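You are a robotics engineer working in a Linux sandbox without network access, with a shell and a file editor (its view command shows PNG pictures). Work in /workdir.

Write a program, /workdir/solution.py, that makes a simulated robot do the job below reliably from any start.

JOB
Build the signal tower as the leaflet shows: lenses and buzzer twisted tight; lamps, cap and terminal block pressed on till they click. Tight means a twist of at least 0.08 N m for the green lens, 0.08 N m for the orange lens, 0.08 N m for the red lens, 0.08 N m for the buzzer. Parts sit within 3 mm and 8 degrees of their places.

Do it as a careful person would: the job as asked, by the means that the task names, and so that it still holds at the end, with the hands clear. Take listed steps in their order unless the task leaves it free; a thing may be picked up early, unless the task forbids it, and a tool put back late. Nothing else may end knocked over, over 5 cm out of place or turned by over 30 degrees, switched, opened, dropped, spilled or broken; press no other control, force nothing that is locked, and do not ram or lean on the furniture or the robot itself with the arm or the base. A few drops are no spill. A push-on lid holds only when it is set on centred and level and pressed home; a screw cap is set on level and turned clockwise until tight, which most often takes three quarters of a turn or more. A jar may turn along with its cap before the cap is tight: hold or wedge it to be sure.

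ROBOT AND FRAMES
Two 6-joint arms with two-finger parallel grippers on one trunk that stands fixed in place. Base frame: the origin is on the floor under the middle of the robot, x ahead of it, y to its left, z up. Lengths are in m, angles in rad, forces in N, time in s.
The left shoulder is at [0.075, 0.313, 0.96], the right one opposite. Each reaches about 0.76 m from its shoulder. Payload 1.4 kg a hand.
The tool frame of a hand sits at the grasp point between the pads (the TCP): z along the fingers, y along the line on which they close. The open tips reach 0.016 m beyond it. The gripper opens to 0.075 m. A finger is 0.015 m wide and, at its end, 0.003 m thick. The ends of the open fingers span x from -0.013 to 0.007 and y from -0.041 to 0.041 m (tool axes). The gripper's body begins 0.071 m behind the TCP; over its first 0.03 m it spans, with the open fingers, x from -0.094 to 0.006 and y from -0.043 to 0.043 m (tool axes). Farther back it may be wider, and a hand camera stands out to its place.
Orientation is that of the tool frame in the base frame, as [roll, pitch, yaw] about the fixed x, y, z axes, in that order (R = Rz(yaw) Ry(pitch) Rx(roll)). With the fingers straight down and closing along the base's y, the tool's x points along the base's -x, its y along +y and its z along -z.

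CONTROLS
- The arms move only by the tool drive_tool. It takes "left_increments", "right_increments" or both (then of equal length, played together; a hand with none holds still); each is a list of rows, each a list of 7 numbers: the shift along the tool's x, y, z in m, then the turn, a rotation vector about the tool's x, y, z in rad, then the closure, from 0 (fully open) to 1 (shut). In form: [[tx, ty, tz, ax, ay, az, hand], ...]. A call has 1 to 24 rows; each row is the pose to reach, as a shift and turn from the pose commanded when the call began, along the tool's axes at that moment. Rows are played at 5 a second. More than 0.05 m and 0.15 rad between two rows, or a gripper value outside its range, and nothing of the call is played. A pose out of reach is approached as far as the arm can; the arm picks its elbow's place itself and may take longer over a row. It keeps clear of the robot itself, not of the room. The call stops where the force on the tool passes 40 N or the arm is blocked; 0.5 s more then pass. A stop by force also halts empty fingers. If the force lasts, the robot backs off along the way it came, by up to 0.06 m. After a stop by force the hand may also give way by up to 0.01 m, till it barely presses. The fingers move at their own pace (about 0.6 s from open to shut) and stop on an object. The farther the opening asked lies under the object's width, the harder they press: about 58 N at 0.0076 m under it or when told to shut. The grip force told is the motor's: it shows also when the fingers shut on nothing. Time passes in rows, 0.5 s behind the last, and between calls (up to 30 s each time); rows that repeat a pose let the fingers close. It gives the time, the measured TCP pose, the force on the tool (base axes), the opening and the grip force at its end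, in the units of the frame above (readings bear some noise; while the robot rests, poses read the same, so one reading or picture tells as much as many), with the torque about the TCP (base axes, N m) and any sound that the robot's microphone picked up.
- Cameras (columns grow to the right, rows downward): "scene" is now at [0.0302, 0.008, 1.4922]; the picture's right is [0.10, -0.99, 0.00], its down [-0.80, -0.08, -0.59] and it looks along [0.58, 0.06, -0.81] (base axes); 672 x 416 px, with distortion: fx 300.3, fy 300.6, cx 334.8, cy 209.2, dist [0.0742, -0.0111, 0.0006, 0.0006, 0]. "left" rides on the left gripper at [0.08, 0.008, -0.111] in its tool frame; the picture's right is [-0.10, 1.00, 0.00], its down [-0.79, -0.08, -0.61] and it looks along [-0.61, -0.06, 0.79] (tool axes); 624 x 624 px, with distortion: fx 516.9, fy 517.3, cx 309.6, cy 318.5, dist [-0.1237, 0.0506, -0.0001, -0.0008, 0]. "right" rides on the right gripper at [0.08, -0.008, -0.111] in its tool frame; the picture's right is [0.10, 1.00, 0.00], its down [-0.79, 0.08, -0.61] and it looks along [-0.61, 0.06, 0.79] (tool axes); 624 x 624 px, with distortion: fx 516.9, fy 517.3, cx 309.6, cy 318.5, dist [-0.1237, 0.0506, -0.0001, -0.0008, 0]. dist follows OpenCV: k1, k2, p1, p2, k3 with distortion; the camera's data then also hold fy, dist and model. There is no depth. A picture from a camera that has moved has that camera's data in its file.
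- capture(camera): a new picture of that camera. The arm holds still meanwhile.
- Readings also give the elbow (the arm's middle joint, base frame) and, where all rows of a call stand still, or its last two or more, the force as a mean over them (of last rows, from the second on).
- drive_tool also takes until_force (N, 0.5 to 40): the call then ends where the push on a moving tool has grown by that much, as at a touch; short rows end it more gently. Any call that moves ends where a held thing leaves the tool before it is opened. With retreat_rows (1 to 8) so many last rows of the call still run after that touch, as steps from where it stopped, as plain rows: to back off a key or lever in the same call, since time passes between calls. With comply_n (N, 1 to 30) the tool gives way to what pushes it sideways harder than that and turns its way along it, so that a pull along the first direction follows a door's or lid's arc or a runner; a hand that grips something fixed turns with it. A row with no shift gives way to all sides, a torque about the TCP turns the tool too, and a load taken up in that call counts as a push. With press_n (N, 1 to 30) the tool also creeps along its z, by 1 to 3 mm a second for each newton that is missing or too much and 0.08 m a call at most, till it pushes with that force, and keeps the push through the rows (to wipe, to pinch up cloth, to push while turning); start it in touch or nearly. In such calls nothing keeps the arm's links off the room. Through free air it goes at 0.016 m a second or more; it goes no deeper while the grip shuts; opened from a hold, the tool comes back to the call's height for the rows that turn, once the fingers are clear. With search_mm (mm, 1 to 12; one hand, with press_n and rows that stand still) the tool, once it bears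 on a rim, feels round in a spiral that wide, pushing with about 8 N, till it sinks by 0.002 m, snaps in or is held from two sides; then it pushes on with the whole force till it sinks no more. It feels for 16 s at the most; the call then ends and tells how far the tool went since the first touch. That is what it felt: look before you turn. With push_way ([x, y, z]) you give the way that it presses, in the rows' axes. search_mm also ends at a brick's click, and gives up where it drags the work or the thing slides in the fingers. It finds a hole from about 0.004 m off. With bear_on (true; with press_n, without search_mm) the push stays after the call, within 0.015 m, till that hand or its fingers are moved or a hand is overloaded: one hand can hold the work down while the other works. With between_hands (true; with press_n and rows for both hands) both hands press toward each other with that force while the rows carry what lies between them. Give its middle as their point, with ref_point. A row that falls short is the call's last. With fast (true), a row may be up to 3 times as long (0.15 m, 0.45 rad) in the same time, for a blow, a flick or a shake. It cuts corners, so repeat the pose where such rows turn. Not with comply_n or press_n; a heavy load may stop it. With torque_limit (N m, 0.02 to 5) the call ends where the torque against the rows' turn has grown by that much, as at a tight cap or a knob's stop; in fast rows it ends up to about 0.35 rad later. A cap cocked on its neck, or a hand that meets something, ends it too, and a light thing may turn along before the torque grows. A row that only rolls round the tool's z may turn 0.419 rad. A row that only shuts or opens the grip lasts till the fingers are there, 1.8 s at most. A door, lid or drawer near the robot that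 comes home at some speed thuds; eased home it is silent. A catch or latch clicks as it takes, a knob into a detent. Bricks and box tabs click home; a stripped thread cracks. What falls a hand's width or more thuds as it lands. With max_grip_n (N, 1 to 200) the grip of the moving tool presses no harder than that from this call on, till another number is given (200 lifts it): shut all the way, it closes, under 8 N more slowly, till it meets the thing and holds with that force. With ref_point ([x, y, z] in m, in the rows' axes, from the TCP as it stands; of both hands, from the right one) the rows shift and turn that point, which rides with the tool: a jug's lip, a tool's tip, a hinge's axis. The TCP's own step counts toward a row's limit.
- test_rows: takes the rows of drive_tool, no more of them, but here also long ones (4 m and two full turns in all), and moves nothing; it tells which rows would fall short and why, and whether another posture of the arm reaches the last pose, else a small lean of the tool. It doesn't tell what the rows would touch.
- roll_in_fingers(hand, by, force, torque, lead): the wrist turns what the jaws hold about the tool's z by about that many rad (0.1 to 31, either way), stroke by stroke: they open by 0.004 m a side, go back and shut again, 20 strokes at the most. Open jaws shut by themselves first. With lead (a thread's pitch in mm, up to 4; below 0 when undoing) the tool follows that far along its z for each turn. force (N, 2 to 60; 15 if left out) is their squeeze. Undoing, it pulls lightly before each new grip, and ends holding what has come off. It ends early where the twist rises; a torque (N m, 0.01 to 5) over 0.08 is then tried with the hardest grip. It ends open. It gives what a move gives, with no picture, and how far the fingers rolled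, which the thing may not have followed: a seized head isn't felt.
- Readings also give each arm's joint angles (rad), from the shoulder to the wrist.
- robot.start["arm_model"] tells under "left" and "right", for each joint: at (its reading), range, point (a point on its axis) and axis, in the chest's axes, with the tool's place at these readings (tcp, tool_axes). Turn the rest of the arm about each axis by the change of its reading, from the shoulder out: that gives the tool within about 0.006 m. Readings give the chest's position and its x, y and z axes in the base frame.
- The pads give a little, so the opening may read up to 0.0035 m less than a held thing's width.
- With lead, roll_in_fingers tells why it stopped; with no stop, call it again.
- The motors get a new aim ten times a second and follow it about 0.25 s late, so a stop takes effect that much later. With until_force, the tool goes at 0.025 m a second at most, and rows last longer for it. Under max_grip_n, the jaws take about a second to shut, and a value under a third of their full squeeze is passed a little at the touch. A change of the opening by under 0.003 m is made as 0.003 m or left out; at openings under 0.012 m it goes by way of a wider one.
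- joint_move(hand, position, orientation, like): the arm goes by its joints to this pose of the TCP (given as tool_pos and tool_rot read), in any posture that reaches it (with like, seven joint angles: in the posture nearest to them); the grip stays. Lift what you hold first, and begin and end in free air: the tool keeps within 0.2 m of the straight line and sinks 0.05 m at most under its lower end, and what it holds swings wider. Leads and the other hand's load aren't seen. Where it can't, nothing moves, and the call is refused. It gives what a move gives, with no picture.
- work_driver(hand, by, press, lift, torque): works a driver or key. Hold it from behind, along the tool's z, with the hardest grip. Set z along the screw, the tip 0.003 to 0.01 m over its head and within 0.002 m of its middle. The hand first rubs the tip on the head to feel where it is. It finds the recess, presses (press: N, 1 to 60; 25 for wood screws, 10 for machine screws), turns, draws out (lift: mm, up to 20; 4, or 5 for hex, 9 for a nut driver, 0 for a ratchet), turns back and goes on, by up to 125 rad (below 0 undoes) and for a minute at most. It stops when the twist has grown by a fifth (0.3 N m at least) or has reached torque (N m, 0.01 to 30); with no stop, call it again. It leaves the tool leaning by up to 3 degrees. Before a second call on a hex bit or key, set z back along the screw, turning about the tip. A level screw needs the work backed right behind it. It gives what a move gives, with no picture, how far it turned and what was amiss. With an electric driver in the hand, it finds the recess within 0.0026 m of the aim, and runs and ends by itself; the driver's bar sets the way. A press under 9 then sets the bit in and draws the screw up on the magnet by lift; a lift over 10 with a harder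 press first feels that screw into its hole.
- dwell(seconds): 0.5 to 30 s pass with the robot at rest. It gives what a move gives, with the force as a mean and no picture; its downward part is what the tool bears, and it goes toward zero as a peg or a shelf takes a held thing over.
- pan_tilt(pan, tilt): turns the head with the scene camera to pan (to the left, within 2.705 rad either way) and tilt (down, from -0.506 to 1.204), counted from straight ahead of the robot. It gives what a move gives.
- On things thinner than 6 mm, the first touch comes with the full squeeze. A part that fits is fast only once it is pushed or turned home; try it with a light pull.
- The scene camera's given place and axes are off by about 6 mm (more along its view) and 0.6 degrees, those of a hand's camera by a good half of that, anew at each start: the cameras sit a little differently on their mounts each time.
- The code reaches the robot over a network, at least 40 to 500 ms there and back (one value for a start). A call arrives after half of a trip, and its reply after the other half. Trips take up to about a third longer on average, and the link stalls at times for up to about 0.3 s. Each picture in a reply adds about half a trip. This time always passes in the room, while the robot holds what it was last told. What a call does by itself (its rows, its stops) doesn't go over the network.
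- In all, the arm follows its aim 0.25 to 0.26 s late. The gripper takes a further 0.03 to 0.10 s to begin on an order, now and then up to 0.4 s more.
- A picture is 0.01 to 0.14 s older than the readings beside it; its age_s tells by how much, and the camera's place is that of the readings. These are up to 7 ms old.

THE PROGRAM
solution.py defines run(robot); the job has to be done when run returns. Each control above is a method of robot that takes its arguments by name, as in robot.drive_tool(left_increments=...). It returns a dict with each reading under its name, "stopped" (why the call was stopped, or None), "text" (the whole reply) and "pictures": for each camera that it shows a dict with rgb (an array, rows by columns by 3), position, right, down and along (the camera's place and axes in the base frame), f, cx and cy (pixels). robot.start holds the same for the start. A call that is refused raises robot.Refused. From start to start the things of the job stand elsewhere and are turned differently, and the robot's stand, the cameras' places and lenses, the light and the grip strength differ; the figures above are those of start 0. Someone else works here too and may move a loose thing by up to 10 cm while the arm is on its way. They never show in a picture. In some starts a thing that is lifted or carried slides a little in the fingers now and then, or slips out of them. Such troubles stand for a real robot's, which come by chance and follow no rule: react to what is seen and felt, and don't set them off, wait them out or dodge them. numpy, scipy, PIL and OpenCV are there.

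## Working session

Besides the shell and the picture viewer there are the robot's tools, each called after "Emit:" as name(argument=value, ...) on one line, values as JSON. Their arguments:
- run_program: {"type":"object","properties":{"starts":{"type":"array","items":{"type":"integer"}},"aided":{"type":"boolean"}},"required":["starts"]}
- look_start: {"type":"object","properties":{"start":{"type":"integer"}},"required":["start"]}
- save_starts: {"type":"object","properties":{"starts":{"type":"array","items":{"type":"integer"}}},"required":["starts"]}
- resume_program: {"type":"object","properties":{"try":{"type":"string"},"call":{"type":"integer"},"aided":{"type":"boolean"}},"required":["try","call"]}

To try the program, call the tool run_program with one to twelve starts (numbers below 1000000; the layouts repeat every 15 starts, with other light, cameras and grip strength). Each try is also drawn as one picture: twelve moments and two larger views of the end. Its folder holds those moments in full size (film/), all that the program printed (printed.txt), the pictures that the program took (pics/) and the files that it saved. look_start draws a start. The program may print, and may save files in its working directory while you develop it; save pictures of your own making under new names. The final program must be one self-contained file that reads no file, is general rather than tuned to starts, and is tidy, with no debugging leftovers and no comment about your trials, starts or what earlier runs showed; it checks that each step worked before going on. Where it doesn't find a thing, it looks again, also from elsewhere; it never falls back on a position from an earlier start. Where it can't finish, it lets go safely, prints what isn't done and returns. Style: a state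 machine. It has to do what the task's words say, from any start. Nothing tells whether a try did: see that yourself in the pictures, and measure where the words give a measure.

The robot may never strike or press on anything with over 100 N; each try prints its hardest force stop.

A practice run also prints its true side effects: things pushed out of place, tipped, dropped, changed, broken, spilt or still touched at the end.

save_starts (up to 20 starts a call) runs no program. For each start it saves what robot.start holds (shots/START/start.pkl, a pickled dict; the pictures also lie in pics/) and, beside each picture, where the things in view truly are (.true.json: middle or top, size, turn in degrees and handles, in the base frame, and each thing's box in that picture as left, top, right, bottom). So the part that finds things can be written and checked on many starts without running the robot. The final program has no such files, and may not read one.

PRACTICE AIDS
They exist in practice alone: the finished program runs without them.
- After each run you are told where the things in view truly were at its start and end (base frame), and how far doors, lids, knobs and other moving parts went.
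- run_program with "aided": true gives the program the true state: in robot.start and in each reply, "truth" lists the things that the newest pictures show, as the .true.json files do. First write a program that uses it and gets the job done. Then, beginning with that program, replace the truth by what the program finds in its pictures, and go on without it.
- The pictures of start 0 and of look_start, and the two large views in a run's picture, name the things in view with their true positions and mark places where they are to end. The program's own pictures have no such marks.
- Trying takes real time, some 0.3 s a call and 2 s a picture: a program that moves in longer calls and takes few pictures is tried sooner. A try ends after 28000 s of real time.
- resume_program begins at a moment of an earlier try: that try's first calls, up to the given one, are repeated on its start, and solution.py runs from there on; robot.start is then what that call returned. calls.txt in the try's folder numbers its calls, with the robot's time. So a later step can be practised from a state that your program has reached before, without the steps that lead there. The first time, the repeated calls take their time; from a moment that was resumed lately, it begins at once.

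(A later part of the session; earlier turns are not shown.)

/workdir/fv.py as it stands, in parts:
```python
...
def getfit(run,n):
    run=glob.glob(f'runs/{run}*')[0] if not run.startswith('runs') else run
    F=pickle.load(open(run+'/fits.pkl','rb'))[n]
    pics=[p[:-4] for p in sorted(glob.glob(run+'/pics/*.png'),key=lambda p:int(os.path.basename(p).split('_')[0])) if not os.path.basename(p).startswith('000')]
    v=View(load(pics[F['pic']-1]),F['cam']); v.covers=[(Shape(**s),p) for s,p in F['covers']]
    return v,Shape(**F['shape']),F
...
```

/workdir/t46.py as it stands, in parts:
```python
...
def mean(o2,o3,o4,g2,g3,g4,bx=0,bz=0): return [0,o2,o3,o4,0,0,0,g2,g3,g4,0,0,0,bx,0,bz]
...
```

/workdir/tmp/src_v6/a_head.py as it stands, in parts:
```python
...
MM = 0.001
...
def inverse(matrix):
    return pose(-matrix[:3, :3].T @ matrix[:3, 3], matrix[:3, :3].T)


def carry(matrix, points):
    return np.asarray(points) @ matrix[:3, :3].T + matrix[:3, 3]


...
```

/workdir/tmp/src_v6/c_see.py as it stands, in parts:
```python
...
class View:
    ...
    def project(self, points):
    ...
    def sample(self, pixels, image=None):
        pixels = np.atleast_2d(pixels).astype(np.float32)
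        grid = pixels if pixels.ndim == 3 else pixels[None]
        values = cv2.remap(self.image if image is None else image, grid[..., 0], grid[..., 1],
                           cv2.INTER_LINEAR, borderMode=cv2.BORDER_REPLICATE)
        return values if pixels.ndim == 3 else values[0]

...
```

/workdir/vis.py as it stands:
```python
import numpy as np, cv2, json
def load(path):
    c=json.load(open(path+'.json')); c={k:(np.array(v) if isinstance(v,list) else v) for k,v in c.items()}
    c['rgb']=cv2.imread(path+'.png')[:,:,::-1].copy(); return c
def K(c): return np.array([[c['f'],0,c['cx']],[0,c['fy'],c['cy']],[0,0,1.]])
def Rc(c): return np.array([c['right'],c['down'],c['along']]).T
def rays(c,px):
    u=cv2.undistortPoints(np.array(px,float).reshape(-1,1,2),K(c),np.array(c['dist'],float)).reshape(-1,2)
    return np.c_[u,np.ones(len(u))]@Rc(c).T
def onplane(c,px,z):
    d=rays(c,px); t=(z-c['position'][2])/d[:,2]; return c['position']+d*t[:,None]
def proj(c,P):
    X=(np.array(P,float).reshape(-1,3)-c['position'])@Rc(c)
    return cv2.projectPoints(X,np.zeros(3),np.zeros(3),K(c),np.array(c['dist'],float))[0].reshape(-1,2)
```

Emit:
run_program(starts=[108,109,110,111,112,113,114,115,116,117,118,119])

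```text
start 108: the program ran to its end; ended at 1163 s after 541 calls; force stops 0; side effects: none; picture: runs/034_start108/film.png
truly, at the start (base frame, m): tower foot middle [0.555, 0.013, 0.765], turned -5.0 degrees; joint ring middle [0.363, -0.243, 0.769], turned -66.0 degrees; joint ring middle [0.433, -0.404, 0.769], turned -66.0 degrees; joint ring middle [0.436, -0.211, 0.769], turned -66.0 degrees; joint ring middle [0.506, -0.373, 0.769], turned -66.0 degrees; green lamp middle [0.463, 0.366, 0.774], turned -85.0 degrees; green lens middle [0.641, 0.204, 0.781], turned -85.0 degrees; orange lamp middle [0.477, 0.19, 0.774], turned -85.0 degrees; orange lens middle [0.549, 0.285, 0.781], turned -85.0 degrees; red lamp middle [0.47, 0.278, 0.774], turned -85.0 degrees; red lens middle [0.627, 0.379, 0.781], turned -85.0 degrees; buzzer middle [0.514, -0.177, 0.776], turned -66.0 degrees; tower cap middle [0.584, -0.338, 0.767], turned -66.0 degrees; terminal block middle [0.398, -0.324, 0.765], turned -66.0 degrees; tower fittings board middle [0.471, -0.292, 0.753], turned -66.0 degrees; tower parts board middle [0.549, 0.285, 0.75], turned -85.0 degrees
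truly, at the end (base frame, m): tower foot middle [0.554, 0.013, 0.765], turned -6.0 degrees; joint ring middle [0.554, 0.013, 0.82], turned -59.0 degrees; joint ring middle [0.554, 0.013, 0.894], turned -3.0 degrees; joint ring middle [0.554, 0.013, 0.857], turned -3.0 degrees; green lens middle [0.554, 0.013, 0.807], turned 72.0 degrees; orange lens middle [0.554, 0.013, 0.844], turned 65.0 degrees; red lamp middle [0.554, 0.013, 0.879], turned -113.0 degrees; red lens middle [0.554, 0.013, 0.881], turned 55.0 degrees; buzzer middle [0.554, 0.013, 0.913], turned 130.0 degrees; tower cap middle [0.554, 0.013, 0.93], turned -29.0 degrees; terminal block middle [0.602, -0.026, 0.768], turned -6.0 degrees; tower fittings board middle [0.471, -0.292, 0.753], turned -66.0 degrees; tower parts board middle [0.549, 0.285, 0.75], turned -85.0 degrees
green lens: it isn't home
The tower is built.

start 109: the program ran to its end; ended at 1308 s after 553 calls; force stops 0; side effects: none; picture: runs/034_start109/film.png
truly, at the start (base frame, m): tower foot middle [0.422, 0.141, 0.765], turned 67.0 degrees; joint ring middle [0.407, -0.098, 0.769], turned -107.0 degrees; joint ring middle [0.356, -0.266, 0.769], turned -107.0 degrees; joint ring middle [0.483, -0.121, 0.769], turned -107.0 degrees; joint ring middle [0.433, -0.289, 0.769], turned -107.0 degrees; green lamp middle [0.397, 0.518, 0.774], turned -97.0 degrees; green lens middle [0.54, 0.324, 0.781], turned -97.0 degrees; orange lamp middle [0.376, 0.344, 0.774], turned -97.0 degrees; orange lens middle [0.466, 0.421, 0.781], turned -97.0 degrees; red lamp middle [0.386, 0.431, 0.774], turned -97.0 degrees; red lens middle [0.561, 0.498, 0.781], turned -97.0 degrees; buzzer middle [0.565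, -0.145, 0.776], turned -107.0 degrees; tower cap middle [0.514, -0.314, 0.767], turned -107.0 degrees; terminal block middle [0.382, -0.182, 0.765], turned -107.0 degrees; tower parts board middle [0.466, 0.421, 0.75], turned -97.0 degrees; tower fittings board middle [0.458, -0.205, 0.753], turned -107.0 degrees
truly, at the end (base frame, m): tower foot middle [0.422, 0.141, 0.765], turned 67.0 degrees; joint ring middle [0.421, 0.141, 0.782], turned -95.0 degrees; joint ring middle [0.422, 0.142, 0.857], turned -39.0 degrees; joint ring middle [0.422, 0.141, 0.82], turned -96.0 degrees; joint ring middle [0.422, 0.141, 0.894], turned -40.0 degrees; green lens middle [0.422, 0.141, 0.807], turned 55.0 degrees; orange lens middle [0.422, 0.141, 0.844], turned 43.0 degrees; red lamp middle [0.421, 0.141, 0.879], turned -143.0 degrees; red lens middle [0.422, 0.141, 0.881], turned 38.0 degrees; buzzer middle [0.422, 0.141, 0.913], turned 106.0 degrees; tower cap middle [0.422, 0.141, 0.93], turned -56.0 degrees; terminal block middle [0.473, 0.176, 0.768], turned -115.0 degrees; tower fittings board middle [0.458, -0.205, 0.753], turned -107.0 degrees; tower parts board middle [0.466, 0.421, 0.75], turned -97.0 degrees
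The tower is built.

start 110: the program ran to its end; ended at 420 s after 167 calls; force stops 0; side effects: none; picture: runs/034_start110/film.png
truly, at the start (base frame, m): tower foot middle [0.502, 0.197, 0.765], turned 89.0 degrees; joint ring middle [0.355, 0.052, 0.769], turned -99.0 degrees; joint ring middle [0.327, -0.122, 0.769], turned -99.0 degrees; joint ring middle [0.434, 0.039, 0.769], turned -99.0 degrees; joint ring middle [0.406, -0.134, 0.769], turned -99.0 degrees; green lamp middle [0.418, 0.546, 0.774], turned -89.0 degrees; green lens middle [0.585, 0.371, 0.781], turned -89.0 degrees; orange lamp middle [0.42, 0.37, 0.774], turned -89.0 degrees; orange lens middle [0.499, 0.458, 0.781], turned -89.0 degrees; red lamp middle [0.419, 0.458, 0.774], turned -89.0 degrees; red lens middle [0.583, 0.547, 0.781], turned -89.0 degrees; buzzer middle [0.518, 0.026, 0.776], turned -99.0 degrees; tower cap middle [0.49, -0.148, 0.767], turned -99.0 degrees; terminal block middle [0.341, -0.035, 0.765], turned -99.0 degrees; tower parts board middle [0.499, 0.458, 0.75], turned -89.0 degrees; tower fittings board middle [0.42, -0.048, 0.753], turned -99.0 degrees
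truly, at the end (base frame, m): tower foot middle [0.502, 0.197, 0.765], turned 89.0 degrees; joint ring middle [0.355, 0.052, 0.769], turned -99.0 degrees; joint ring middle [0.327, -0.122, 0.769], turned -99.0 degrees; joint ring middle [0.434, 0.039, 0.769], turned -99.0 degrees; joint ring middle [0.406, -0.134, 0.769], turned -99.0 degrees; green lamp middle [0.418, 0.546, 0.774], turned -89.0 degrees; green lens middle [0.585, 0.371, 0.781], turned -89.0 degrees; orange lamp middle [0.42, 0.37, 0.774], turned -89.0 degrees; orange lens middle [0.499, 0.458, 0.781], turned -89.0 degrees; red lamp middle [0.419, 0.458, 0.774], turned -89.0 degrees; red lens middle [0.583, 0.547, 0.781], turned -89.0 degrees; buzzer middle [0.518, 0.026, 0.776], turned -99.0 degrees; tower cap middle [0.49, -0.148, 0.767], turned -99.0 degrees; terminal block middle [0.344, -0.052, 0.773], turned -98.0 degrees; tower parts board middle [0.499, 0.458, 0.75], turned -89.0 degrees; tower fittings board middle [0.42, -0.048, 0.753], turned -99.0 degrees
terminal block: it isn't home
terminal block: it isn't home
terminal block: it doesn't show in the fingers
terminal block: it doesn't show in the fingers
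terminal block: it doesn't show in the fingers
terminal block: it doesn't show in the fingers
terminal block: it doesn't show in the fingers
terminal block: it doesn't show in the fingers
terminal block: it doesn't show in the fingers
terminal block: it doesn't show in the fingers
Not done: terminal block, joint ring, green lamp, green lens, joint ring, orange lamp, orange lens, joint ring, red lamp, red lens, joint ring, buzzer, cap

start 111: the program ran to its end; ended at 1150 s after 554 calls; force stops 0; side effects: none; picture: runs/034_start111/film.png
truly, at the start (base frame, m): tower foot middle [0.521, 0.022, 0.765], turned 3.0 degrees; joint ring middle [0.415, -0.26, 0.769], turned -76.0 degrees; joint ring middle [0.459, -0.431, 0.769], turned -76.0 degrees; joint ring middle [0.493, -0.24, 0.769], turned -76.0 degrees; joint ring middle [0.537, -0.411, 0.769], turned -76.0 degrees; green lamp middle [0.453, 0.415, 0.774], turned -102.0 degrees; green lens middle [0.576, 0.207, 0.781], turned -102.0 degrees; orange lamp middle [0.415, 0.243, 0.774], turned -102.0 degrees; orange lens middle [0.512, 0.311, 0.781], turned -102.0 degrees; red lamp middle [0.434, 0.329, 0.774], turned -102.0 degrees; red lens middle [0.614, 0.379, 0.781], turned -102.0 degrees; buzzer middle [0.575, -0.219, 0.776], turned -76.0 degrees; tower cap middle [0.619, -0.39, 0.767], turned -76.0 degrees; terminal block middle [0.437, -0.345, 0.765], turned -76.0 degrees; tower fittings board middle [0.515, -0.325, 0.753], turned -76.0 degrees; tower parts board middle [0.512, 0.311, 0.75], turned -102.0 degrees
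truly, at the end (base frame, m): tower foot middle [0.521, 0.023, 0.765], turned 3.0 degrees; joint ring middle [0.52, 0.022, 0.82], turned -56.0 degrees; joint ring middle [0.521, 0.023, 0.894], turned -1.0 degrees; joint ring middle [0.521, 0.022, 0.782], turned -56.0 degrees; joint ring middle [0.521, 0.023, 0.857], turned -55.0 degrees; green lens middle [0.521, 0.023, 0.807], turned 56.0 degrees; orange lens middle [0.521, 0.023, 0.844], turned 45.0 degrees; red lamp middle [0.521, 0.023, 0.879], turned -136.0 degrees; red lens middle [0.521, 0.023, 0.881], turned 43.0 degrees; buzzer middle [0.521, 0.023, 0.913], turned 130.0 degrees; tower cap middle [0.521, 0.023, 0.93], turned -27.0 degrees; terminal block middle [0.575, -0.009, 0.768], turned 2.0 degrees; tower fittings board middle [0.515, -0.325, 0.753], turned -76.0 degrees; tower parts board middle [0.512, 0.311, 0.75], turned -102.0 degrees
The tower is built.

start 112: the program ran to its end; ended at 1115 s after 565 calls; force stops 0; side effects: none; picture: runs/034_start112/film.png
truly, at the start (base frame, m): tower foot middle [0.522, 0.024, 0.765], turned -128.0 degrees; joint ring middle [0.451, -0.171, 0.769], turned -94.0 degrees; joint ring middle [0.439, -0.347, 0.769], turned -94.0 degrees; joint ring middle [0.531, -0.177, 0.769], turned -94.0 degrees; joint ring middle [0.518, -0.352, 0.769], turned -94.0 degrees; green lamp middle [0.426, 0.4, 0.774], turned -71.0 degrees; green lens middle [0.639, 0.287, 0.781], turned -71.0 degrees; orange lamp middle [0.483, 0.233, 0.774], turned -71.0 degrees; orange lens middle [0.53, 0.343, 0.781], turned -71.0 degrees; red lamp middle [0.455, 0.317, 0.774], turned -71.0 degrees; red lens middle [0.582, 0.453, 0.781], turned -71.0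 degrees; buzzer middle [0.616, -0.183, 0.776], turned -94.0 degrees; tower cap middle [0.604, -0.358, 0.767], turned -94.0 degrees; terminal block middle [0.445, -0.259, 0.765], turned -94.0 degrees; tower fittings board middle [0.525, -0.265, 0.753], turned -94.0 degrees; tower parts board middle [0.53, 0.343, 0.75], turned -71.0 degrees
truly, at the end (base frame, m): tower foot middle [0.521, 0.025, 0.765], turned -129.0 degrees; joint ring middle [0.521, 0.024, 0.82], turned -55.0 degrees; joint ring middle [0.521, 0.024, 0.894], turned -54.0 degrees; joint ring middle [0.521, 0.024, 0.782], turned -57.0 degrees; joint ring middle [0.521, 0.024, 0.857], turned -54.0 degrees; green lens middle [0.521, 0.025, 0.807], turned 79.0 degrees; orange lens middle [0.521, 0.025, 0.844], turned 70.0 degrees; red lamp middle [0.521, 0.025, 0.879], turned -104.0 degrees; red lens middle [0.521, 0.025, 0.881], turned 62.0 degrees; buzzer middle [0.521, 0.025, 0.913], turned 109.0 degrees; tower cap middle [0.521, 0.025, 0.93], turned -53.0 degrees; terminal block middle [0.462, 0.006, 0.768], turned -129.0 degrees; tower fittings board middle [0.525, -0.265, 0.753], turned -94.0 degrees; tower parts board middle [0.53, 0.343, 0.75], turned -71.0 degrees
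green lamp: it isn't home
The tower is built.

start 113: the program ran to its end; ended at 1095 s after 526 calls; force stops 0; side effects: none; picture: runs/034_start113/film.png
truly, at the start (base frame, m): tower foot middle [0.471, 0.026, 0.765], turned -178.0 degrees; joint ring middle [0.313, -0.171, 0.769], turned -87.0 degrees; joint ring middle [0.323, -0.347, 0.769], turned -87.0 degrees; joint ring middle [0.393, -0.166, 0.769], turned -87.0 degrees; joint ring middle [0.403, -0.342, 0.769], turned -87.0 degrees; green lamp middle [0.326, 0.44, 0.774], turned -72.0 degrees; green lens middle [0.537, 0.324, 0.781], turned -72.0 degrees; orange lamp middle [0.38, 0.273, 0.774], turned -72.0 degrees; orange lens middle [0.429, 0.381, 0.781], turned -72.0 degrees; red lamp middle [0.353, 0.356, 0.774], turned -72.0 degrees; red lens middle [0.482, 0.491, 0.781], turned -72.0 degrees; buzzer middle [0.477, -0.161, 0.776], turned -87.0 degrees; tower cap middle [0.488, -0.337, 0.767], turned -87.0 degrees; terminal block middle [0.318, -0.259, 0.765], turned -87.0 degrees; tower fittings board middle [0.398, -0.254, 0.753], turned -87.0 degrees; tower parts board middle [0.429, 0.381, 0.75], turned -72.0 degrees
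truly, at the end (base frame, m): tower foot middle [0.47, 0.028, 0.765], turned 178.0 degrees; joint ring middle [0.47, 0.027, 0.82], turned -108.0 degrees; joint ring middle [0.47, 0.027, 0.894], turned -51.0 degrees; joint ring middle [0.47, 0.028, 0.782], turned -55.0 degrees; joint ring middle [0.47, 0.027, 0.857], turned -52.0 degrees; green lens middle [0.47, 0.028, 0.807], turned 68.0 degrees; orange lens middle [0.47, 0.028, 0.844], turned 60.0 degrees; red lamp middle [0.47, 0.028, 0.879], turned -118.0 degrees; red lens middle [0.47, 0.028, 0.881], turned 48.0 degrees; buzzer middle [0.47, 0.028, 0.913], turned 112.0 degrees; tower cap middle [0.47, 0.028, 0.93], turned -59.0 degrees; terminal block middle [0.42, 0.064, 0.768], turned -2.0 degrees; tower fittings board middle [0.398, -0.254, 0.753], turned -87.0 degrees; tower parts board middle [0.429, 0.381, 0.75], turned -72.0 degrees
cap: it isn't where it was
The tower is built.

start 114: the program ran to its end; ended at 1149 s after 557 calls; force stops 0; side effects: none; picture: runs/034_start114/film.png
truly, at the start (base frame, m): tower foot middle [0.517, -0.036, 0.765], turned -157.0 degrees; joint ring middle [0.366, -0.216, 0.769], turned -104.0 degrees; joint ring middle [0.323, -0.387, 0.769], turned -104.0 degrees; joint ring middle [0.444, -0.236, 0.769], turned -104.0 degrees; joint ring middle [0.4, -0.406, 0.769], turned -104.0 degrees; green lamp middle [0.378, 0.309, 0.774], turned -82.0 degrees; green lens middle [0.566, 0.158, 0.781], turned -82.0 degrees; orange lamp middle [0.402, 0.135, 0.774], turned -82.0 degrees; orange lens middle [0.469, 0.233, 0.781], turned -82.0 degrees; red lamp middle [0.39, 0.222, 0.774], turned -82.0 degrees; red lens middle [0.541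, 0.332, 0.781], turned -82.0 degrees; buzzer middle [0.526, -0.257, 0.776], turned -104.0 degrees; tower cap middle [0.483, -0.427, 0.767], turned -104.0 degrees; terminal block middle [0.345, -0.301, 0.765], turned -104.0 degrees; tower parts board middle [0.469, 0.233, 0.75], turned -82.0 degrees; tower fittings board middle [0.422, -0.321, 0.753], turned -104.0 degrees
truly, at the end (base frame, m): tower foot middle [0.517, -0.036, 0.765], turned -157.0 degrees; joint ring middle [0.517, -0.036, 0.82], turned -116.0 degrees; joint ring middle [0.516, -0.036, 0.894], turned -59.0 degrees; joint ring middle [0.517, -0.036, 0.782], turned -61.0 degrees; joint ring middle [0.517, -0.036, 0.857], turned -65.0 degrees; green lens middle [0.517, -0.036, 0.807], turned 77.0 degrees; orange lens middle [0.517, -0.036, 0.844], turned 71.0 degrees; red lamp middle [0.517, -0.036, 0.879], turned -105.0 degrees; red lens middle [0.517, -0.036, 0.881], turned 58.0 degrees; buzzer middle [0.517, -0.036, 0.913], turned 100.0 degrees; tower cap middle [0.517, -0.036, 0.93], turned -52.0 degrees; terminal block middle [0.456, -0.025, 0.768], turned 23.0 degrees; tower fittings board middle [0.422, -0.321, 0.753], turned -104.0 degrees; tower parts board middle [0.469, 0.233, 0.75], turned -82.0 degrees
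The tower is built.

start 115: the program ran to its end; ended at 1084 s after 524 calls; force stops 0; side effects: none; picture: runs/034_start115/film.png
truly, at the start (base frame, m): tower foot middle [0.438, 0.162, 0.765], turned -89.0 degrees; joint ring middle [0.32, 0.011, 0.769], turned -89.0 degrees; joint ring middle [0.323, -0.165, 0.769], turned -89.0 degrees; joint ring middle [0.4, 0.012, 0.769], turned -89.0 degrees; joint ring middle [0.403, -0.164, 0.769], turned -89.0 degrees; green lamp middle [0.321, 0.561, 0.774], turned -77.0 degrees; green lens middle [0.522, 0.427, 0.781], turned -77.0 degrees; orange lamp middle [0.361, 0.39, 0.774], turned -77.0 degrees; orange lens middle [0.419, 0.494, 0.781], turned -77.0 degrees; red lamp middle [0.341, 0.476, 0.774], turned -77.0 degrees; red lens middle [0.482, 0.599, 0.781], turned -77.0 degrees; buzzer middle [0.485, 0.013, 0.776], turned -89.0 degrees; tower cap middle [0.487, -0.163, 0.767], turned -89.0 degrees; terminal block middle [0.321, -0.077, 0.765], turned -89.0 degrees; tower parts board middle [0.419, 0.494, 0.75], turned -77.0 degrees; tower fittings board middle [0.401, -0.076, 0.753], turned -89.0 degrees
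truly, at the end (base frame, m): tower foot middle [0.438, 0.162, 0.765], turned -89.0 degrees; joint ring middle [0.438, 0.162, 0.82], turned -37.0 degrees; joint ring middle [0.438, 0.162, 0.894], turned -19.0 degrees; joint ring middle [0.438, 0.162, 0.782], turned -55.0 degrees; joint ring middle [0.438, 0.162, 0.857], turned -54.0 degrees; green lens middle [0.438, 0.162, 0.807], turned 66.0 degrees; orange lens middle [0.438, 0.162, 0.844], turned 55.0 degrees; red lens middle [0.438, 0.162, 0.881], turned 37.0 degrees; buzzer middle [0.438, 0.162, 0.913], turned 104.0 degrees; tower cap middle [0.438, 0.162, 0.93], turned -57.0 degrees; terminal block middle [0.405, 0.11, 0.768], turned -88.0 degrees; tower parts board middle [0.419, 0.494, 0.75], turned -77.0 degrees; tower fittings board middle [0.401, -0.076, 0.753], turned -89.0 degrees
The tower is built.

start 116: the program ran to its end; ended at 1162 s after 535 calls; force stops 0; side effects: none; picture: runs/034_start116/film.png
truly, at the start (base frame, m): tower foot middle [0.57, 0.077, 0.765], turned -40.0 degrees; joint ring middle [0.375, -0.14, 0.769], turned -85.0 degrees; joint ring middle [0.391, -0.315, 0.769], turned -85.0 degrees; joint ring middle [0.455, -0.133, 0.769], turned -85.0 degrees; joint ring middle [0.471, -0.308, 0.769], turned -85.0 degrees; green lamp middle [0.457, 0.472, 0.774], turned -86.0 degrees; green lens middle [0.634, 0.309, 0.781], turned -86.0 degrees; orange lamp middle [0.47, 0.297, 0.774], turned -86.0 degrees; orange lens middle [0.543, 0.39, 0.781], turned -86.0 degrees; red lamp middle [0.463, 0.385, 0.774], turned -86.0 degrees; red lens middle [0.621, 0.484, 0.781], turned -86.0 degrees; buzzer middle [0.539, -0.125, 0.776], turned -85.0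 degrees; tower cap middle [0.555, -0.3, 0.767], turned -85.0 degrees; terminal block middle [0.383, -0.228, 0.765], turned -85.0 degrees; tower fittings board middle [0.463, -0.22, 0.753], turned -85.0 degrees; tower parts board middle [0.543, 0.39, 0.75], turned -86.0 degrees
truly, at the end (base frame, m): tower foot middle [0.48, 0.084, 0.765], turned -39.0 degrees; joint ring middle [0.48, 0.085, 0.82], turned -47.0 degrees; joint ring middle [0.48, 0.084, 0.894], turned -48.0 degrees; joint ring middle [0.48, 0.084, 0.857], turned -48.0 degrees; green lens middle [0.48, 0.084, 0.807], turned 68.0 degrees; orange lens middle [0.48, 0.084, 0.844], turned 55.0 degrees; red lamp middle [0.48, 0.084, 0.879], turned -127.0 degrees; red lens middle [0.48, 0.084, 0.881], turned 48.0 degrees; buzzer middle [0.48, 0.084, 0.913], turned 117.0 degrees; tower cap middle [0.48, 0.084, 0.93], turned -44.0 degrees; terminal block middle [0.5, 0.025, 0.768], turned -38.0 degrees; tower fittings board middle [0.463, -0.22, 0.753], turned -85.0 degrees; tower parts board middle [0.543, 0.39, 0.75], turned -86.0 degrees
terminal block: the tower isn't where it was
The tower is built.

start 117: the program ran to its end; ended at 1179 s after 519 calls; force stops 0; side effects: none; picture: runs/034_start117/film.png
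truly, at the start (base frame, m): tower foot middle [0.477, 0.096, 0.765], turned -41.0 degrees; joint ring middle [0.485, -0.115, 0.769], turned -109.0 degrees; joint ring middle [0.427, -0.281, 0.769], turned -109.0 degrees; joint ring middle [0.561, -0.141, 0.769], turned -109.0 degrees; joint ring middle [0.503, -0.307, 0.769], turned -109.0 degrees; green lamp middle [0.468, 0.518, 0.774], turned -95.0 degrees; green lens middle [0.618, 0.329, 0.781], turned -95.0 degrees; orange lamp middle [0.453, 0.342, 0.774], turned -95.0 degrees; orange lens middle [0.54, 0.423, 0.781], turned -95.0 degrees; red lamp middle [0.461, 0.43, 0.774], turned -95.0 degrees; red lens middle [0.632, 0.504, 0.781], turned -95.0 degrees; buzzer middle [0.641, -0.169, 0.776], turned -109.0 degrees; tower cap middle [0.584, -0.335, 0.767], turned -109.0 degrees; terminal block middle [0.456, -0.198, 0.765], turned -109.0 degrees; tower fittings board middle [0.532, -0.224, 0.753], turned -109.0 degrees; tower parts board middle [0.54, 0.423, 0.75], turned -95.0 degrees
truly, at the end (base frame, m): tower foot middle [0.475, 0.095, 0.765], turned -44.0 degrees; joint ring middle [0.475, 0.096, 0.857], turned -50.0 degrees; joint ring middle [0.475, 0.095, 0.82], turned -107.0 degrees; joint ring middle [0.475, 0.095, 0.894], turned -50.0 degrees; green lens middle [0.475, 0.095, 0.807], turned 54.0 degrees; orange lens middle [0.475, 0.095, 0.844], turned 43.0 degrees; red lamp middle [0.475, 0.095, 0.879], turned -140.0 degrees; red lens middle [0.475, 0.095, 0.881], turned 37.0 degrees; buzzer middle [0.475, 0.095, 0.913], turned 100.0 degrees; tower cap middle [0.475, 0.095, 0.93], turned -60.0 degrees; terminal block middle [0.489, 0.035, 0.768], turned -44.0 degrees; tower fittings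 board middle [0.532, -0.224, 0.753], turned -109.0 degrees; tower parts board middle [0.54, 0.423, 0.75], turned -95.0 degrees
The tower is built.

start 118: the program ran to its end; ended at 1226 s after 543 calls; force stops 0; side effects: none; picture: runs/034_start118/film.png
truly, at the start (base frame, m): tower foot middle [0.57, 0.03, 0.765], turned 36.0 degrees; joint ring middle [0.464, -0.145, 0.769], turned -113.0 degrees; joint ring middle [0.394, -0.306, 0.769], turned -113.0 degrees; joint ring middle [0.538, -0.177, 0.769], turned -113.0 degrees; joint ring middle [0.468, -0.338, 0.769], turned -113.0 degrees; green lamp middle [0.421, 0.371, 0.774], turned -79.0 degrees; green lens middle [0.617, 0.231, 0.781], turned -79.0 degrees; orange lamp middle [0.455, 0.199, 0.774], turned -79.0 degrees; orange lens middle [0.517, 0.3, 0.781], turned -79.0 degrees; red lamp middle [0.438, 0.285, 0.774], turned -79.0 degrees; red lens middle [0.583, 0.403, 0.781], turned -79.0 degrees; buzzer middle [0.615, -0.21, 0.776], turned -113.0 degrees; tower cap middle [0.545, -0.372, 0.767], turned -113.0 degrees; terminal block middle [0.429, -0.225, 0.765], turned -113.0 degrees; tower parts board middle [0.517, 0.3, 0.75], turned -79.0 degrees; tower fittings board middle [0.502, -0.257, 0.753], turned -113.0 degrees
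truly, at the end (base frame, m): tower foot middle [0.569, 0.032, 0.765], turned 34.0 degrees; joint ring middle [0.569, 0.032, 0.857], turned -57.0 degrees; joint ring middle [0.569, 0.032, 0.82], turned -115.0 degrees; joint ring middle [0.569, 0.032, 0.894], turned -57.0 degrees; green lens middle [0.569, 0.032, 0.807], turned 78.0 degrees; orange lens middle [0.569, 0.032, 0.844], turned 71.0 degrees; red lamp middle [0.569, 0.032, 0.879], turned -106.0 degrees; red lens middle [0.569, 0.032, 0.881], turned 61.0 degrees; buzzer middle [0.569, 0.032, 0.913], turned 90.0 degrees; tower cap middle [0.569, 0.032, 0.93], turned -73.0 degrees; terminal block middle [0.631, 0.032, 0.768], turned -146.0 degrees; tower fittings board middle [0.502, -0.257, 0.753], turned -113.0 degrees; tower parts board middle [0.517, 0.3, 0.75], turned -79.0 degrees
The tower is built.

start 119: the program ran to its end; ended at 1141 s after 510 calls; force stops 0; side effects: none; picture: runs/034_start119/film.png
truly, at the start (base frame, m): tower foot middle [0.488, 0.16, 0.765], turned 161.0 degrees; joint ring middle [0.334, -0.022, 0.769], turned -89.0 degrees; joint ring middle [0.337, -0.197, 0.769], turned -89.0 degrees; joint ring middle [0.414, -0.02, 0.769], turned -89.0 degrees; joint ring middle [0.417, -0.196, 0.769], turned -89.0 degrees; green lamp middle [0.365, 0.51, 0.774], turned -84.0 degrees; green lens middle [0.548, 0.353, 0.781], turned -84.0 degrees; orange lamp middle [0.384, 0.335, 0.774], turned -84.0 degrees; orange lens middle [0.454, 0.431, 0.781], turned -84.0 degrees; red lamp middle [0.374, 0.422, 0.774], turned -84.0 degrees; red lens middle [0.529, 0.528, 0.781], turned -84.0 degrees; buzzer middle [0.499, -0.018, 0.776], turned -89.0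 degrees; tower cap middle [0.502, -0.194, 0.767], turned -89.0 degrees; terminal block middle [0.335, -0.109, 0.765], turned -89.0 degrees; tower fittings board middle [0.415, -0.108, 0.753], turned -89.0 degrees; tower parts board middle [0.454, 0.431, 0.75], turned -84.0 degrees
truly, at the end (base frame, m): tower foot middle [0.488, 0.16, 0.765], turned 160.0 degrees; joint ring middle [0.488, 0.16, 0.82], turned -35.0 degrees; joint ring middle [0.487, 0.16, 0.894], turned -17.0 degrees; joint ring middle [0.488, 0.16, 0.782], turned -53.0 degrees; joint ring middle [0.488, 0.16, 0.857], turned -51.0 degrees; green lens middle [0.488, 0.16, 0.807], turned 70.0 degrees; orange lens middle [0.488, 0.16, 0.844], turned 59.0 degrees; red lens middle [0.488, 0.16, 0.881], turned 56.0 degrees; buzzer middle [0.488, 0.16, 0.913], turned 109.0 degrees; tower cap middle [0.488, 0.16, 0.93], turned -57.0 degrees; terminal block middle [0.45, 0.21, 0.768], turned -20.0 degrees; tower parts board middle [0.454, 0.431, 0.75], turned -84.0 degrees; tower fittings board middle [0.415, -0.108, 0.753], turned -89.0 degrees
red lens: it isn't where it was
The tower is built.
```

```bash
cd /workdir && grep -v "stops so far: [0-9]*'\]$" runs/034_start110/dev.txt | awk '/## choose 0/{p=1} p' | grep -v "^  settle" | cut -c1-140 | head -75; ls runs/034_start110/pics | grep png | tr '\n' ' '
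```

```text
## choose 0 terminal block call 30 foot [500.1 198.2]
  plan left 0.35 -1.38 -0.11 part [325.0 -20.0 778.0] 0
## approach 0 terminal block call 30 foot [500.1 198.2]
  fit 10 see_part [12.4 -18.9 0.1|0.4 1.5 80.1] sup 0.98 sc 0.64 n 114 3.3s
  fit 11 see_part [-0.5 2.4 2.4|1.3 -0.4 0.3] sup 0.94 sc 0.59 n 146 0.4s
  plan left 0.35 -1.75 -1.66 part [334.2 -34.8 779.2] 1.4
## take 0 terminal block call 35 foot [500.1 198.2]
  fit 12 see_part [-0.2 0.1 0.2|-0.1 0.1 -0.2] sup 0.94 sc 0.62 n 169 0.3s
   hold w 13 tip-part (heading frame) [-1.7 -0.4 -11.7] pitch 0.35 take-yaw -0.26
    take [-206.7 -280.9 18.6|0.3 0.4 -4.7] F [-0.1, 0.0, -1.0] Tz 0.02 w 0.013 57.9
## bring 0 terminal block call 42 foot [500.1 198.2]
  fit 13 see_held [0.1 1.2 1.2|0.6 -0.3 -0.1] sup 0.89 sc 0.56 n 123 0.2s
  fit 14 see_held [0.3 1.8 1.7|0.9 -0.2 -0.0] sup 0.88 sc 0.56 n 133 0.2s
  fit 15 see_tower [-2.9 0.8 -3.8|-0.6 0.9 0.0] sup 0.97 sc 0.77 n 215 0.6s
## line_up 0 terminal block call 47 foot [497.0 198.6]
  fit 16 see_held [0.0 -0.1 -0.3|0.9 -0.2 -0.0] sup 0.76 sc 0.44 n 130 0.2s
  fit 17 see_held [0.1 1.2 0.6|1.4 -0.1 -0.1] sup 0.79 sc 0.45 n 131 0.4s
  fit 18 see_tower [0.6 0.2 -1.4|-0.4 1.0 -0.0] sup 0.99 sc 0.74 n 163 0.3s
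    line_up [-0.4 0.4 11.5|1.2 -0.5 -0.3] F [0.6, -0.7, 0.5] Tz 0.02 w 0.0128 57.6
## seat 0 terminal block call 50 foot [497.2 198.4]
    seat [0.3 1.8 2.0|0.3 -0.1 -0.2] F [-0.9, 0.1, 3.8] Tz 0.01 w 0.0128 57.6
## press 0 terminal block call 52 foot [497.2 198.4]
  !! 53 drive_tool ['heard: snap'] tool [533.0 252.4 787.6] w 0.0128
    push 19 True [0.9 3.2 0.7|0.8 -0.1 0.1] F [-0.9, -1.2, 0.7] Tz 0.11 w 0.0128 57.8
    press [0.9 3.2 0.7|0.8 -0.1 0.1] F [-0.9, -1.2, 0.7] Tz 0.11 w 0.0128 57.8
## release 0 terminal block call 53 foot [497.2 198.4]
## check 0 terminal block call 56 foot [497.2 198.4]
  fit 19 check [0.5 4.7 3.5|2.5 -0.5 -1.5] sup 0.84 sc 0.53 n 147 0.4s
  fit 20 check [0.1 1.0 -4.4|1.5 -2.8 -0.0] sup 0.79 sc 0.50 n 140 0.3s
## regrip 0 terminal block call 57 foot [497.2 198.4]
  !! 65 drive_tool ['heard: pop'] tool [533.8 253.1 785.9] w 0.0132
   hold w 13.2 tip-part (heading frame) [-2.1 0.2 -13.0] pitch 0.35 take-yaw -3.27
## back_off 0 terminal block call 65 foot [497.2 198.4]
  fit 21 see_held [0.3 -1.0 -0.9|-0.2 -0.6 -0.8] sup 0.75 sc 0.42 n 127 0.2s
  fit 22 see_held [0.1 -2.0 -1.6|-0.6 -1.1 -0.8] sup 0.85 sc 0.44 n 124 0.3s
  fit 23 see_tower [0.8 -0.1 -0.1|-0.0 1.0 0.0] sup 0.92 sc 0.74 n 153 0.3s
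    back_off [-1.7 0.9 9.4|-0.1 -0.1 0.1] F [0.8, 0.6, 0.0] Tz 0.02 w 0.013 57.9
## bring 0 terminal block call 68 foot [497.4 198.1]
  fit 24 see_held [0.1 0.6 0.1|-1.6 0.1 -1.1] sup 0.83 sc 0.40 n 123 0.2s
  fit 25 see_held [0.1 0.6 0.1|-1.7 0.1 -1.2] sup 0.83 sc 0.40 n 123 0.3s
  fit 26 see_tower [0.9 1.9 1.3|-0.4 -0.0 -0.0] sup 0.93 sc 0.73 n 231 0.6s
## line_up 0 terminal block call 73 foot [499.2 199.7]
  fit 27 see_held [0.0 0.6 -0.7|-1.1 0.2 -0.1] sup 0.76 sc 0.28 n 116 0.3s
  fit 28 see_held [-2.9 -17.2 -7.9|21.4 -3.4 -1.6] sup 0.66 sc 0.37 n 144 0.2s
  fit 29 see_tower [-0.6 -0.9 0.0|1.1 -0.0 0.0] sup 0.93 sc 0.69 n 490 0.4s
  fit 30 see_held [-1.2 -4.7 -0.0|-1.2 3.5 -0.0] sup 0.60 sc 0.39 n 185 0.3s
  fit 31 see_held [-1.6 -6.5 -10.0|17.6 2.7 0.5] sup 0.81 sc 0.50 n 177 0.3s
  XX line_up 0 terminal block Setback("it doesn't show in the fingers")
## recover 0 terminal block call 79 foot [498.7 199.0]
## survey 0 terminal block call 82 foot [498.7 199.0]
  scene pic 22
## bring 0 terminal block call 84 foot [485.1 206.5]
  fit 32 see_held [2.3 -4.0 1.0|0.1 -1.7 0.8] sup 0.39 sc 0.14 n 142 0.3s
  fit 33 see_held [3.3 14.7 5.8|-0.1 2.2 -0.2] sup 0.63 sc 0.28 n 118 0.3s
  fit 34 see_tower [14.8 -6.2 0.4|0.3 0.1 0.0] sup 0.87 sc 0.70 n 160 0.7s
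## line_up 0 terminal block call 88 foot [495.8 201.8]
  fit 35 see_held [0.0 0.1 -0.0|-0.2 -0.1 -0.1] sup 0.51 sc 0.27 n 115 0.2s
  fit 36 see_held [0.3 3.8 -5.1|-19.7 0.9 -0.3] sup 0.83 sc 0.47 n 118 0.3s
  fit 37 see_tower [-0.1 -1.9 0.1|0.2 0.3 0.0] sup 0.79 sc 0.62 n 441 0.5s
  fit 38 see_held [-0.2 -0.2 0.7|-1.6 0.0 -0.1] sup 0.76 sc 0.26 n 126 0.2s
  fit 39 see_held [-0.2 0.1 -0.0|0.0 -0.1 0.0] sup 0.71 sc 0.26 n 121 0.2s
  fit 40 see_tower [0.5 0.2 0.7|1.0 0.3 -0.0] sup 0.93 sc 0.69 n 515 0.4s
  fit 41 see_held [0.0 -0.1 -0.0|-0.3 0.0 0.3] sup 0.81 sc 0.28 n 123 0.3s
  fit 42 see_held [-2.5 -15.0 -9.2|21.5 0.5 -0.1] sup 0.71 sc 0.38 n 158 0.2s
  fit 43 see_tower [-0.5 -0.9 0.5|1.0 0.2 -0.0] sup 0.93 sc 0.69 n 496 0.4s
  fit 44 see_held [1.6 -0.7 -0.4|0.2 -0.4 -0.4] sup 0.53 sc 0.32 n 151 0.2s
  fit 45 see_held [1.4 -3.8 -15.1|18.7 11.3 1.1] sup 0.70 sc 0.50 n 149 0.3s
  fit 46 see_tower [0.5 0.5 0.2|0.1 0.2 0.0] sup 0.81 sc 0.64 n 376 0.4s
  fit 47 see_held [-2.8 -1.9 -0.8|-0.5 -1.2 -0.5] sup 0.57 sc 0.36 n 169 0.3s
  fit 48 see_held [-3.0 -2.9 -26.8|-0.6 -9.3 -0.2] sup 0.83 sc 0.63 n 135 0.3s
  XX line_up 0 terminal block Setback("it doesn't show in the fingers")
## recover 0 terminal block call 113 foot [495.7 200.9]
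## survey 0 terminal block call 115 foot [495.7 200.9]
  scene pic 29
## bring 0 terminal block call 117 foot [486.2 203.9]
000_left.png 000_right.png 000_scene.png 007_scene.png 011_left.png 012_left.png 015_left.png 018_left.png 020_left.png 027_right.png 028_right.png 031_right.png 034_right.png 036_right.png 044_left.png 047_left.png 050_left.png 059_left.png 065_left.png 074_left.png 087_left.png 092_left.png 097_left.png 101_left.png 107_scene.png 111_left.png 119_left.png 125_left.png 129_left.png 133_left.png 140_left.png 145_scene.png 148_left.png 153_scene.png 156_left.png 161_scene.png 164_left.png 169_scene.png 172_left.png 177_scene.png 180_left.png 185_scene.png 188_left.png 
```

```bash
cd /workdir && cat fv.py | head -30; python3 fv.py 034_start110 13 17 19 22 25 28 30 31 36 42 48 50
```

```text
"""fv.py run fit... : overlays; also helpers"""
from dv import *
def getfit(run,n):
    run=glob.glob(f'runs/{run}*')[0] if not run.startswith('runs') else run
    F=pickle.load(open(run+'/fits.pkl','rb'))[n]
    pics=[p[:-4] for p in sorted(glob.glob(run+'/pics/*.png'),key=lambda p:int(os.path.basename(p).split('_')[0])) if not os.path.basename(p).startswith('000')]
    v=View(load(pics[F['pic']-1]),F['cam']); v.covers=[(Shape(**s),p) for s,p in F['covers']]
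    return v,Shape(**F['shape']),F
if __name__=='__main__':
    items=[]
    for n in sys.argv[2:]:
        v,s,F=getfit(sys.argv[1],int(n)); items.append((v,[(s,F['place'])],'%s %s %.2f'%(n,F['who'],F['support'])))
    overlay(items,size=int(os.environ.get('S',380)),cols=int(os.environ.get('C',4)))
```

View /workdir/tmp/a.png

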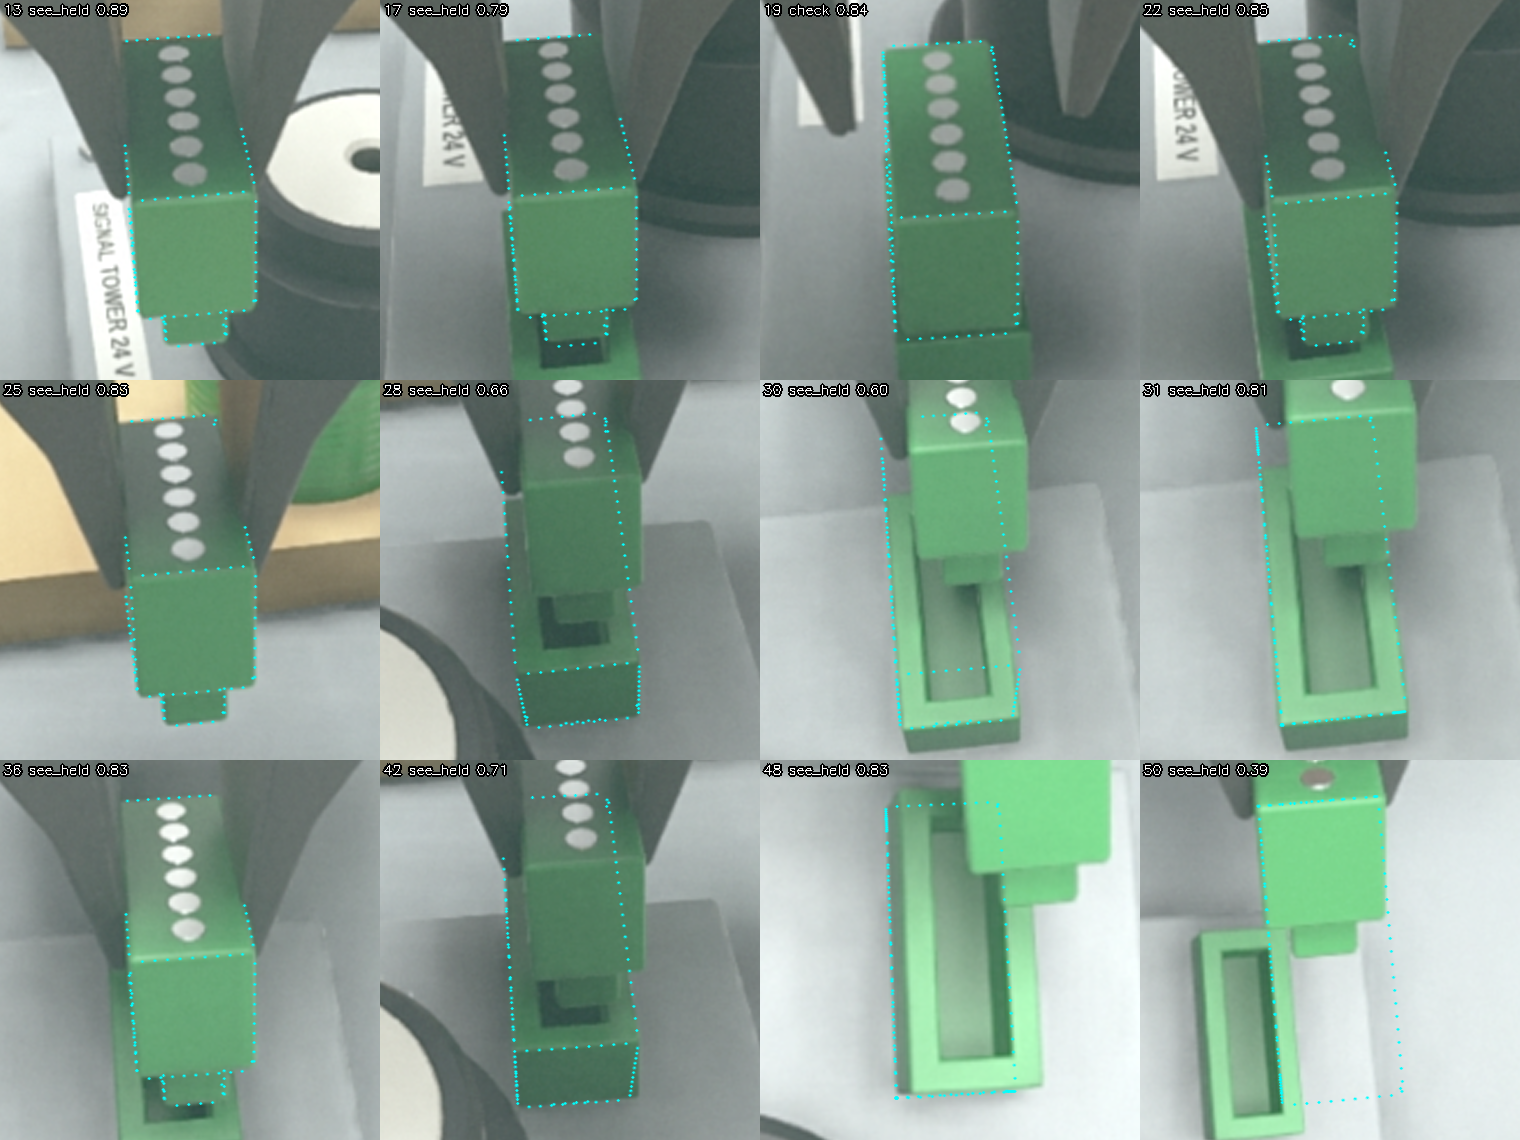

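```bash
cd /workdir && ls shots | head -3; python3 - <<'E'
import json,glob
f=glob.glob('/workdir/shots/*/pics/*scene.true.json')[0]
d=json.load(open(f))
for t in (d if isinstance(d,list) else d.get('things',d)):
    if 'terminal' in str(t): print(t)
E
cat dv.py | head -40
cat > t49.py <<'E'
# screw heads: back-project the grey blobs on the fitted top
from fv import *
import re
rows=[]
for run in sorted(glob.glob('runs/03[34]_*')):
    Fs=pickle.load(open(run+'/fits.pkl','rb'))
    for F in Fs:
        if F['step']==0 and F['who'] in('see_part','check') and F['support']>0.8 and F['args'][0]<0.01:
            v,s,F=getfit(run,F['n']); P=F['place']
            e=carry(inverse(P),v.eye)
            if e[2]/np.linalg.norm(e)<0.35: continue
            g=np.stack(np.meshgrid(np.arange(-17,17,.05),np.arange(-7,7,.05),[0.]),-1)[:,:,0]*MM
            im=v.sample(v.project(carry(P,g)))
            grey=im[...,0]/(im[...,1]+1)
            m=(grey>(np.median(grey)+np.percentile(grey[60:-60,40:-40],95))/2).astype(np.uint8); m[:50]=0;m[-50:]=0;m[:,:25]=0;m[:,-25:]=0
            n,l,st,c=cv2.connectedComponentsWithStats(m)
            k=[i for i in range(1,n) if st[i,4]>1200]
            if len(k)==6:
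                c=c[k]*.05-[17,7]; o=np.argsort(c[:,0]); c=c[o]; wh=st[k][:,2:4].mean(0)*.05
                print(run[5:],F['who'][:5],'az %4.0f el %3.0f'%(np.degrees(np.arctan2(e[1],e[0])),np.degrees(np.arcsin(e[2]/np.linalg.norm(e)))),'pitch %.2f mid %.2f %.2f size %.2f %.2f'%(np.polyfit(range(6),c[:,0],1)[0],*c.mean(0),*wh))
E
python3 t49.py
```

```text
0
1
10
{'name': 'terminal block', 'centre': [0.398, -0.324, 0.765], 'size': [0.034, 0.014, 0.026], 'yaw': -66.0, 'tilt': 0, 'foot_top_z': [0.752, 0.778], 'box': [447, 221, 464, 234]}
"""dev helpers around the sources"""
import os
os.environ["OPENBLAS_NUM_THREADS"]="1"
import glob,pickle,json,sys,time
for _f in sorted(glob.glob('/workdir/src/*.py')): exec(compile(open(_f).read(),_f,'exec'))
np.set_printoptions(precision=2,suppress=True,linewidth=170)
from vis import load
def overlay(items,out='tmp/a.png',size=380,cols=5,gamma=0.7):
    """items: (view,[(shape,place)],label)"""
    ims=[]
    for v,things,label in items:
        px=[v.outline(s,p,1.5*MM)[1] for s,p in things]; allp=np.vstack(px+[v.project(things[0][1][:3,3])[None]])
        im=(255*(v.rgb[:,:,::-1]/255.)**gamma).astype('u1'); c=(allp.min(0)+allp.max(0))/2; h=np.ptp(allp,axis=0).max()/2+15; k=size/2/h
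        if v.rgb.shape[0]==v.rgb.shape[1]: k=-k
        M=np.array([[k,0,size/2-k*c[0]],[0,k,size/2-k*c[1]]]); im=cv2.warpAffine(im,M,(size,size),flags=cv2.INTER_CUBIC)
        for p,col in zip(px,[(255,255,0),(255,0,255),(0,255,255)]*3):
            for q in p@M[:,:2].T+M[:,2]: cv2.circle(im,(int(q[0]*16),int(q[1]*16)),13,col,-1,cv2.LINE_AA,4)
        cv2.putText(im,label,(3,14),0,0.45,(0,0,0),3); cv2.putText(im,label,(3,14),0,0.45,(255,255,255),1); ims.append(im)
    while len(ims)%cols and len(ims)>cols: ims.append(ims[0]*0)
    cv2.imwrite(out,np.vstack([np.hstack(ims[i:i+cols]) for i in range(0,len(ims),cols)]))
def show(d): return '%s mm %s deg'%(np.round(d[:3]*1e3,1),np.round(np.degrees(d[3:]),1))
033_start100 see_p az   -4 el  41 pitch 5.13 mid -0.73 -0.04 size 4.17 3.78
033_start100 check az  177 el  39 pitch 5.07 mid 0.77 -0.04 size 4.51 3.87
033_start101 see_p az  -84 el  21 pitch 5.19 mid -0.27 1.35 size 3.25 4.36
033_start102 see_p az   95 el  36 pitch 5.17 mid 0.15 -0.96 size 3.86 4.12
033_start102 check az  -86 el  33 pitch 5.14 mid -0.05 0.67 size 3.81 4.21
033_start106 see_p az  -87 el  30 pitch 5.18 mid -0.14 0.98 size 3.80 4.41
033_start106 check az  -85 el  28 pitch 5.13 mid -0.03 1.00 size 3.82 4.60
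033_start107 see_p az  -85 el  42 pitch 5.16 mid -0.12 0.69 size 3.99 4.10
033_start107 check az  -86 el  38 pitch 5.15 mid -0.03 0.67 size 3.92 4.33
033_start97 see_p az   92 el  34 pitch 5.16 mid 0.07 -0.74 size 3.79 4.00
033_start97 check az  -87 el  32 pitch 5.16 mid -0.01 0.94 size 3.68 4.10
033_start98 see_p az  -85 el  40 pitch 5.16 mid -0.17 0.69 size 3.96 3.98
033_start98 check az   94 el  37 pitch 5.14 mid 0.06 -0.67 size 3.88 4.33
033_start99 see_p az  -86 el  40 pitch 5.16 mid -0.12 0.83 size 3.93 4.08
033_start99 check az   93 el  36 pitch 5.15 mid 0.06 -0.77 size 3.86 4.24
034_start112 see_p az  -86 el  41 pitch 5.18 mid -0.15 0.75 size 3.92 4.12
034_start113 see_p az  -86 el  40 pitch 5.21 mid -0.09 0.71 size 3.95 4.16
034_start113 check az   94 el  37 pitch 5.16 mid 0.06 -0.70 size 3.97 4.59
034_start114 see_p az  -87 el  41 pitch 5.17 mid -0.09 0.84 size 4.01 4.17
034_start115 see_p az   -4 el  40 pitch 5.28 mid -0.23 -0.00 size 4.38 3.73
034_start115 check az  177 el  38 pitch 5.08 mid 0.80 -0.03 size 4.40 3.82
034_start116 see_p az   97 el  34 pitch 5.15 mid 0.21 -0.65 size 3.82 4.23
034_start116 check az  -83 el  32 pitch 5.12 mid -0.12 0.62 size 3.81 4.21
034_start117 see_p az   93 el  37 pitch 5.15 mid 0.06 -0.89 size 3.85 4.01
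034_start117 check az  -88 el  33 pitch 5.14 mid -0.02 0.68 size 3.73 4.13
034_start119 see_p az  177 el  39 pitch 5.27 mid 0.20 0.01 size 4.47 3.74
```

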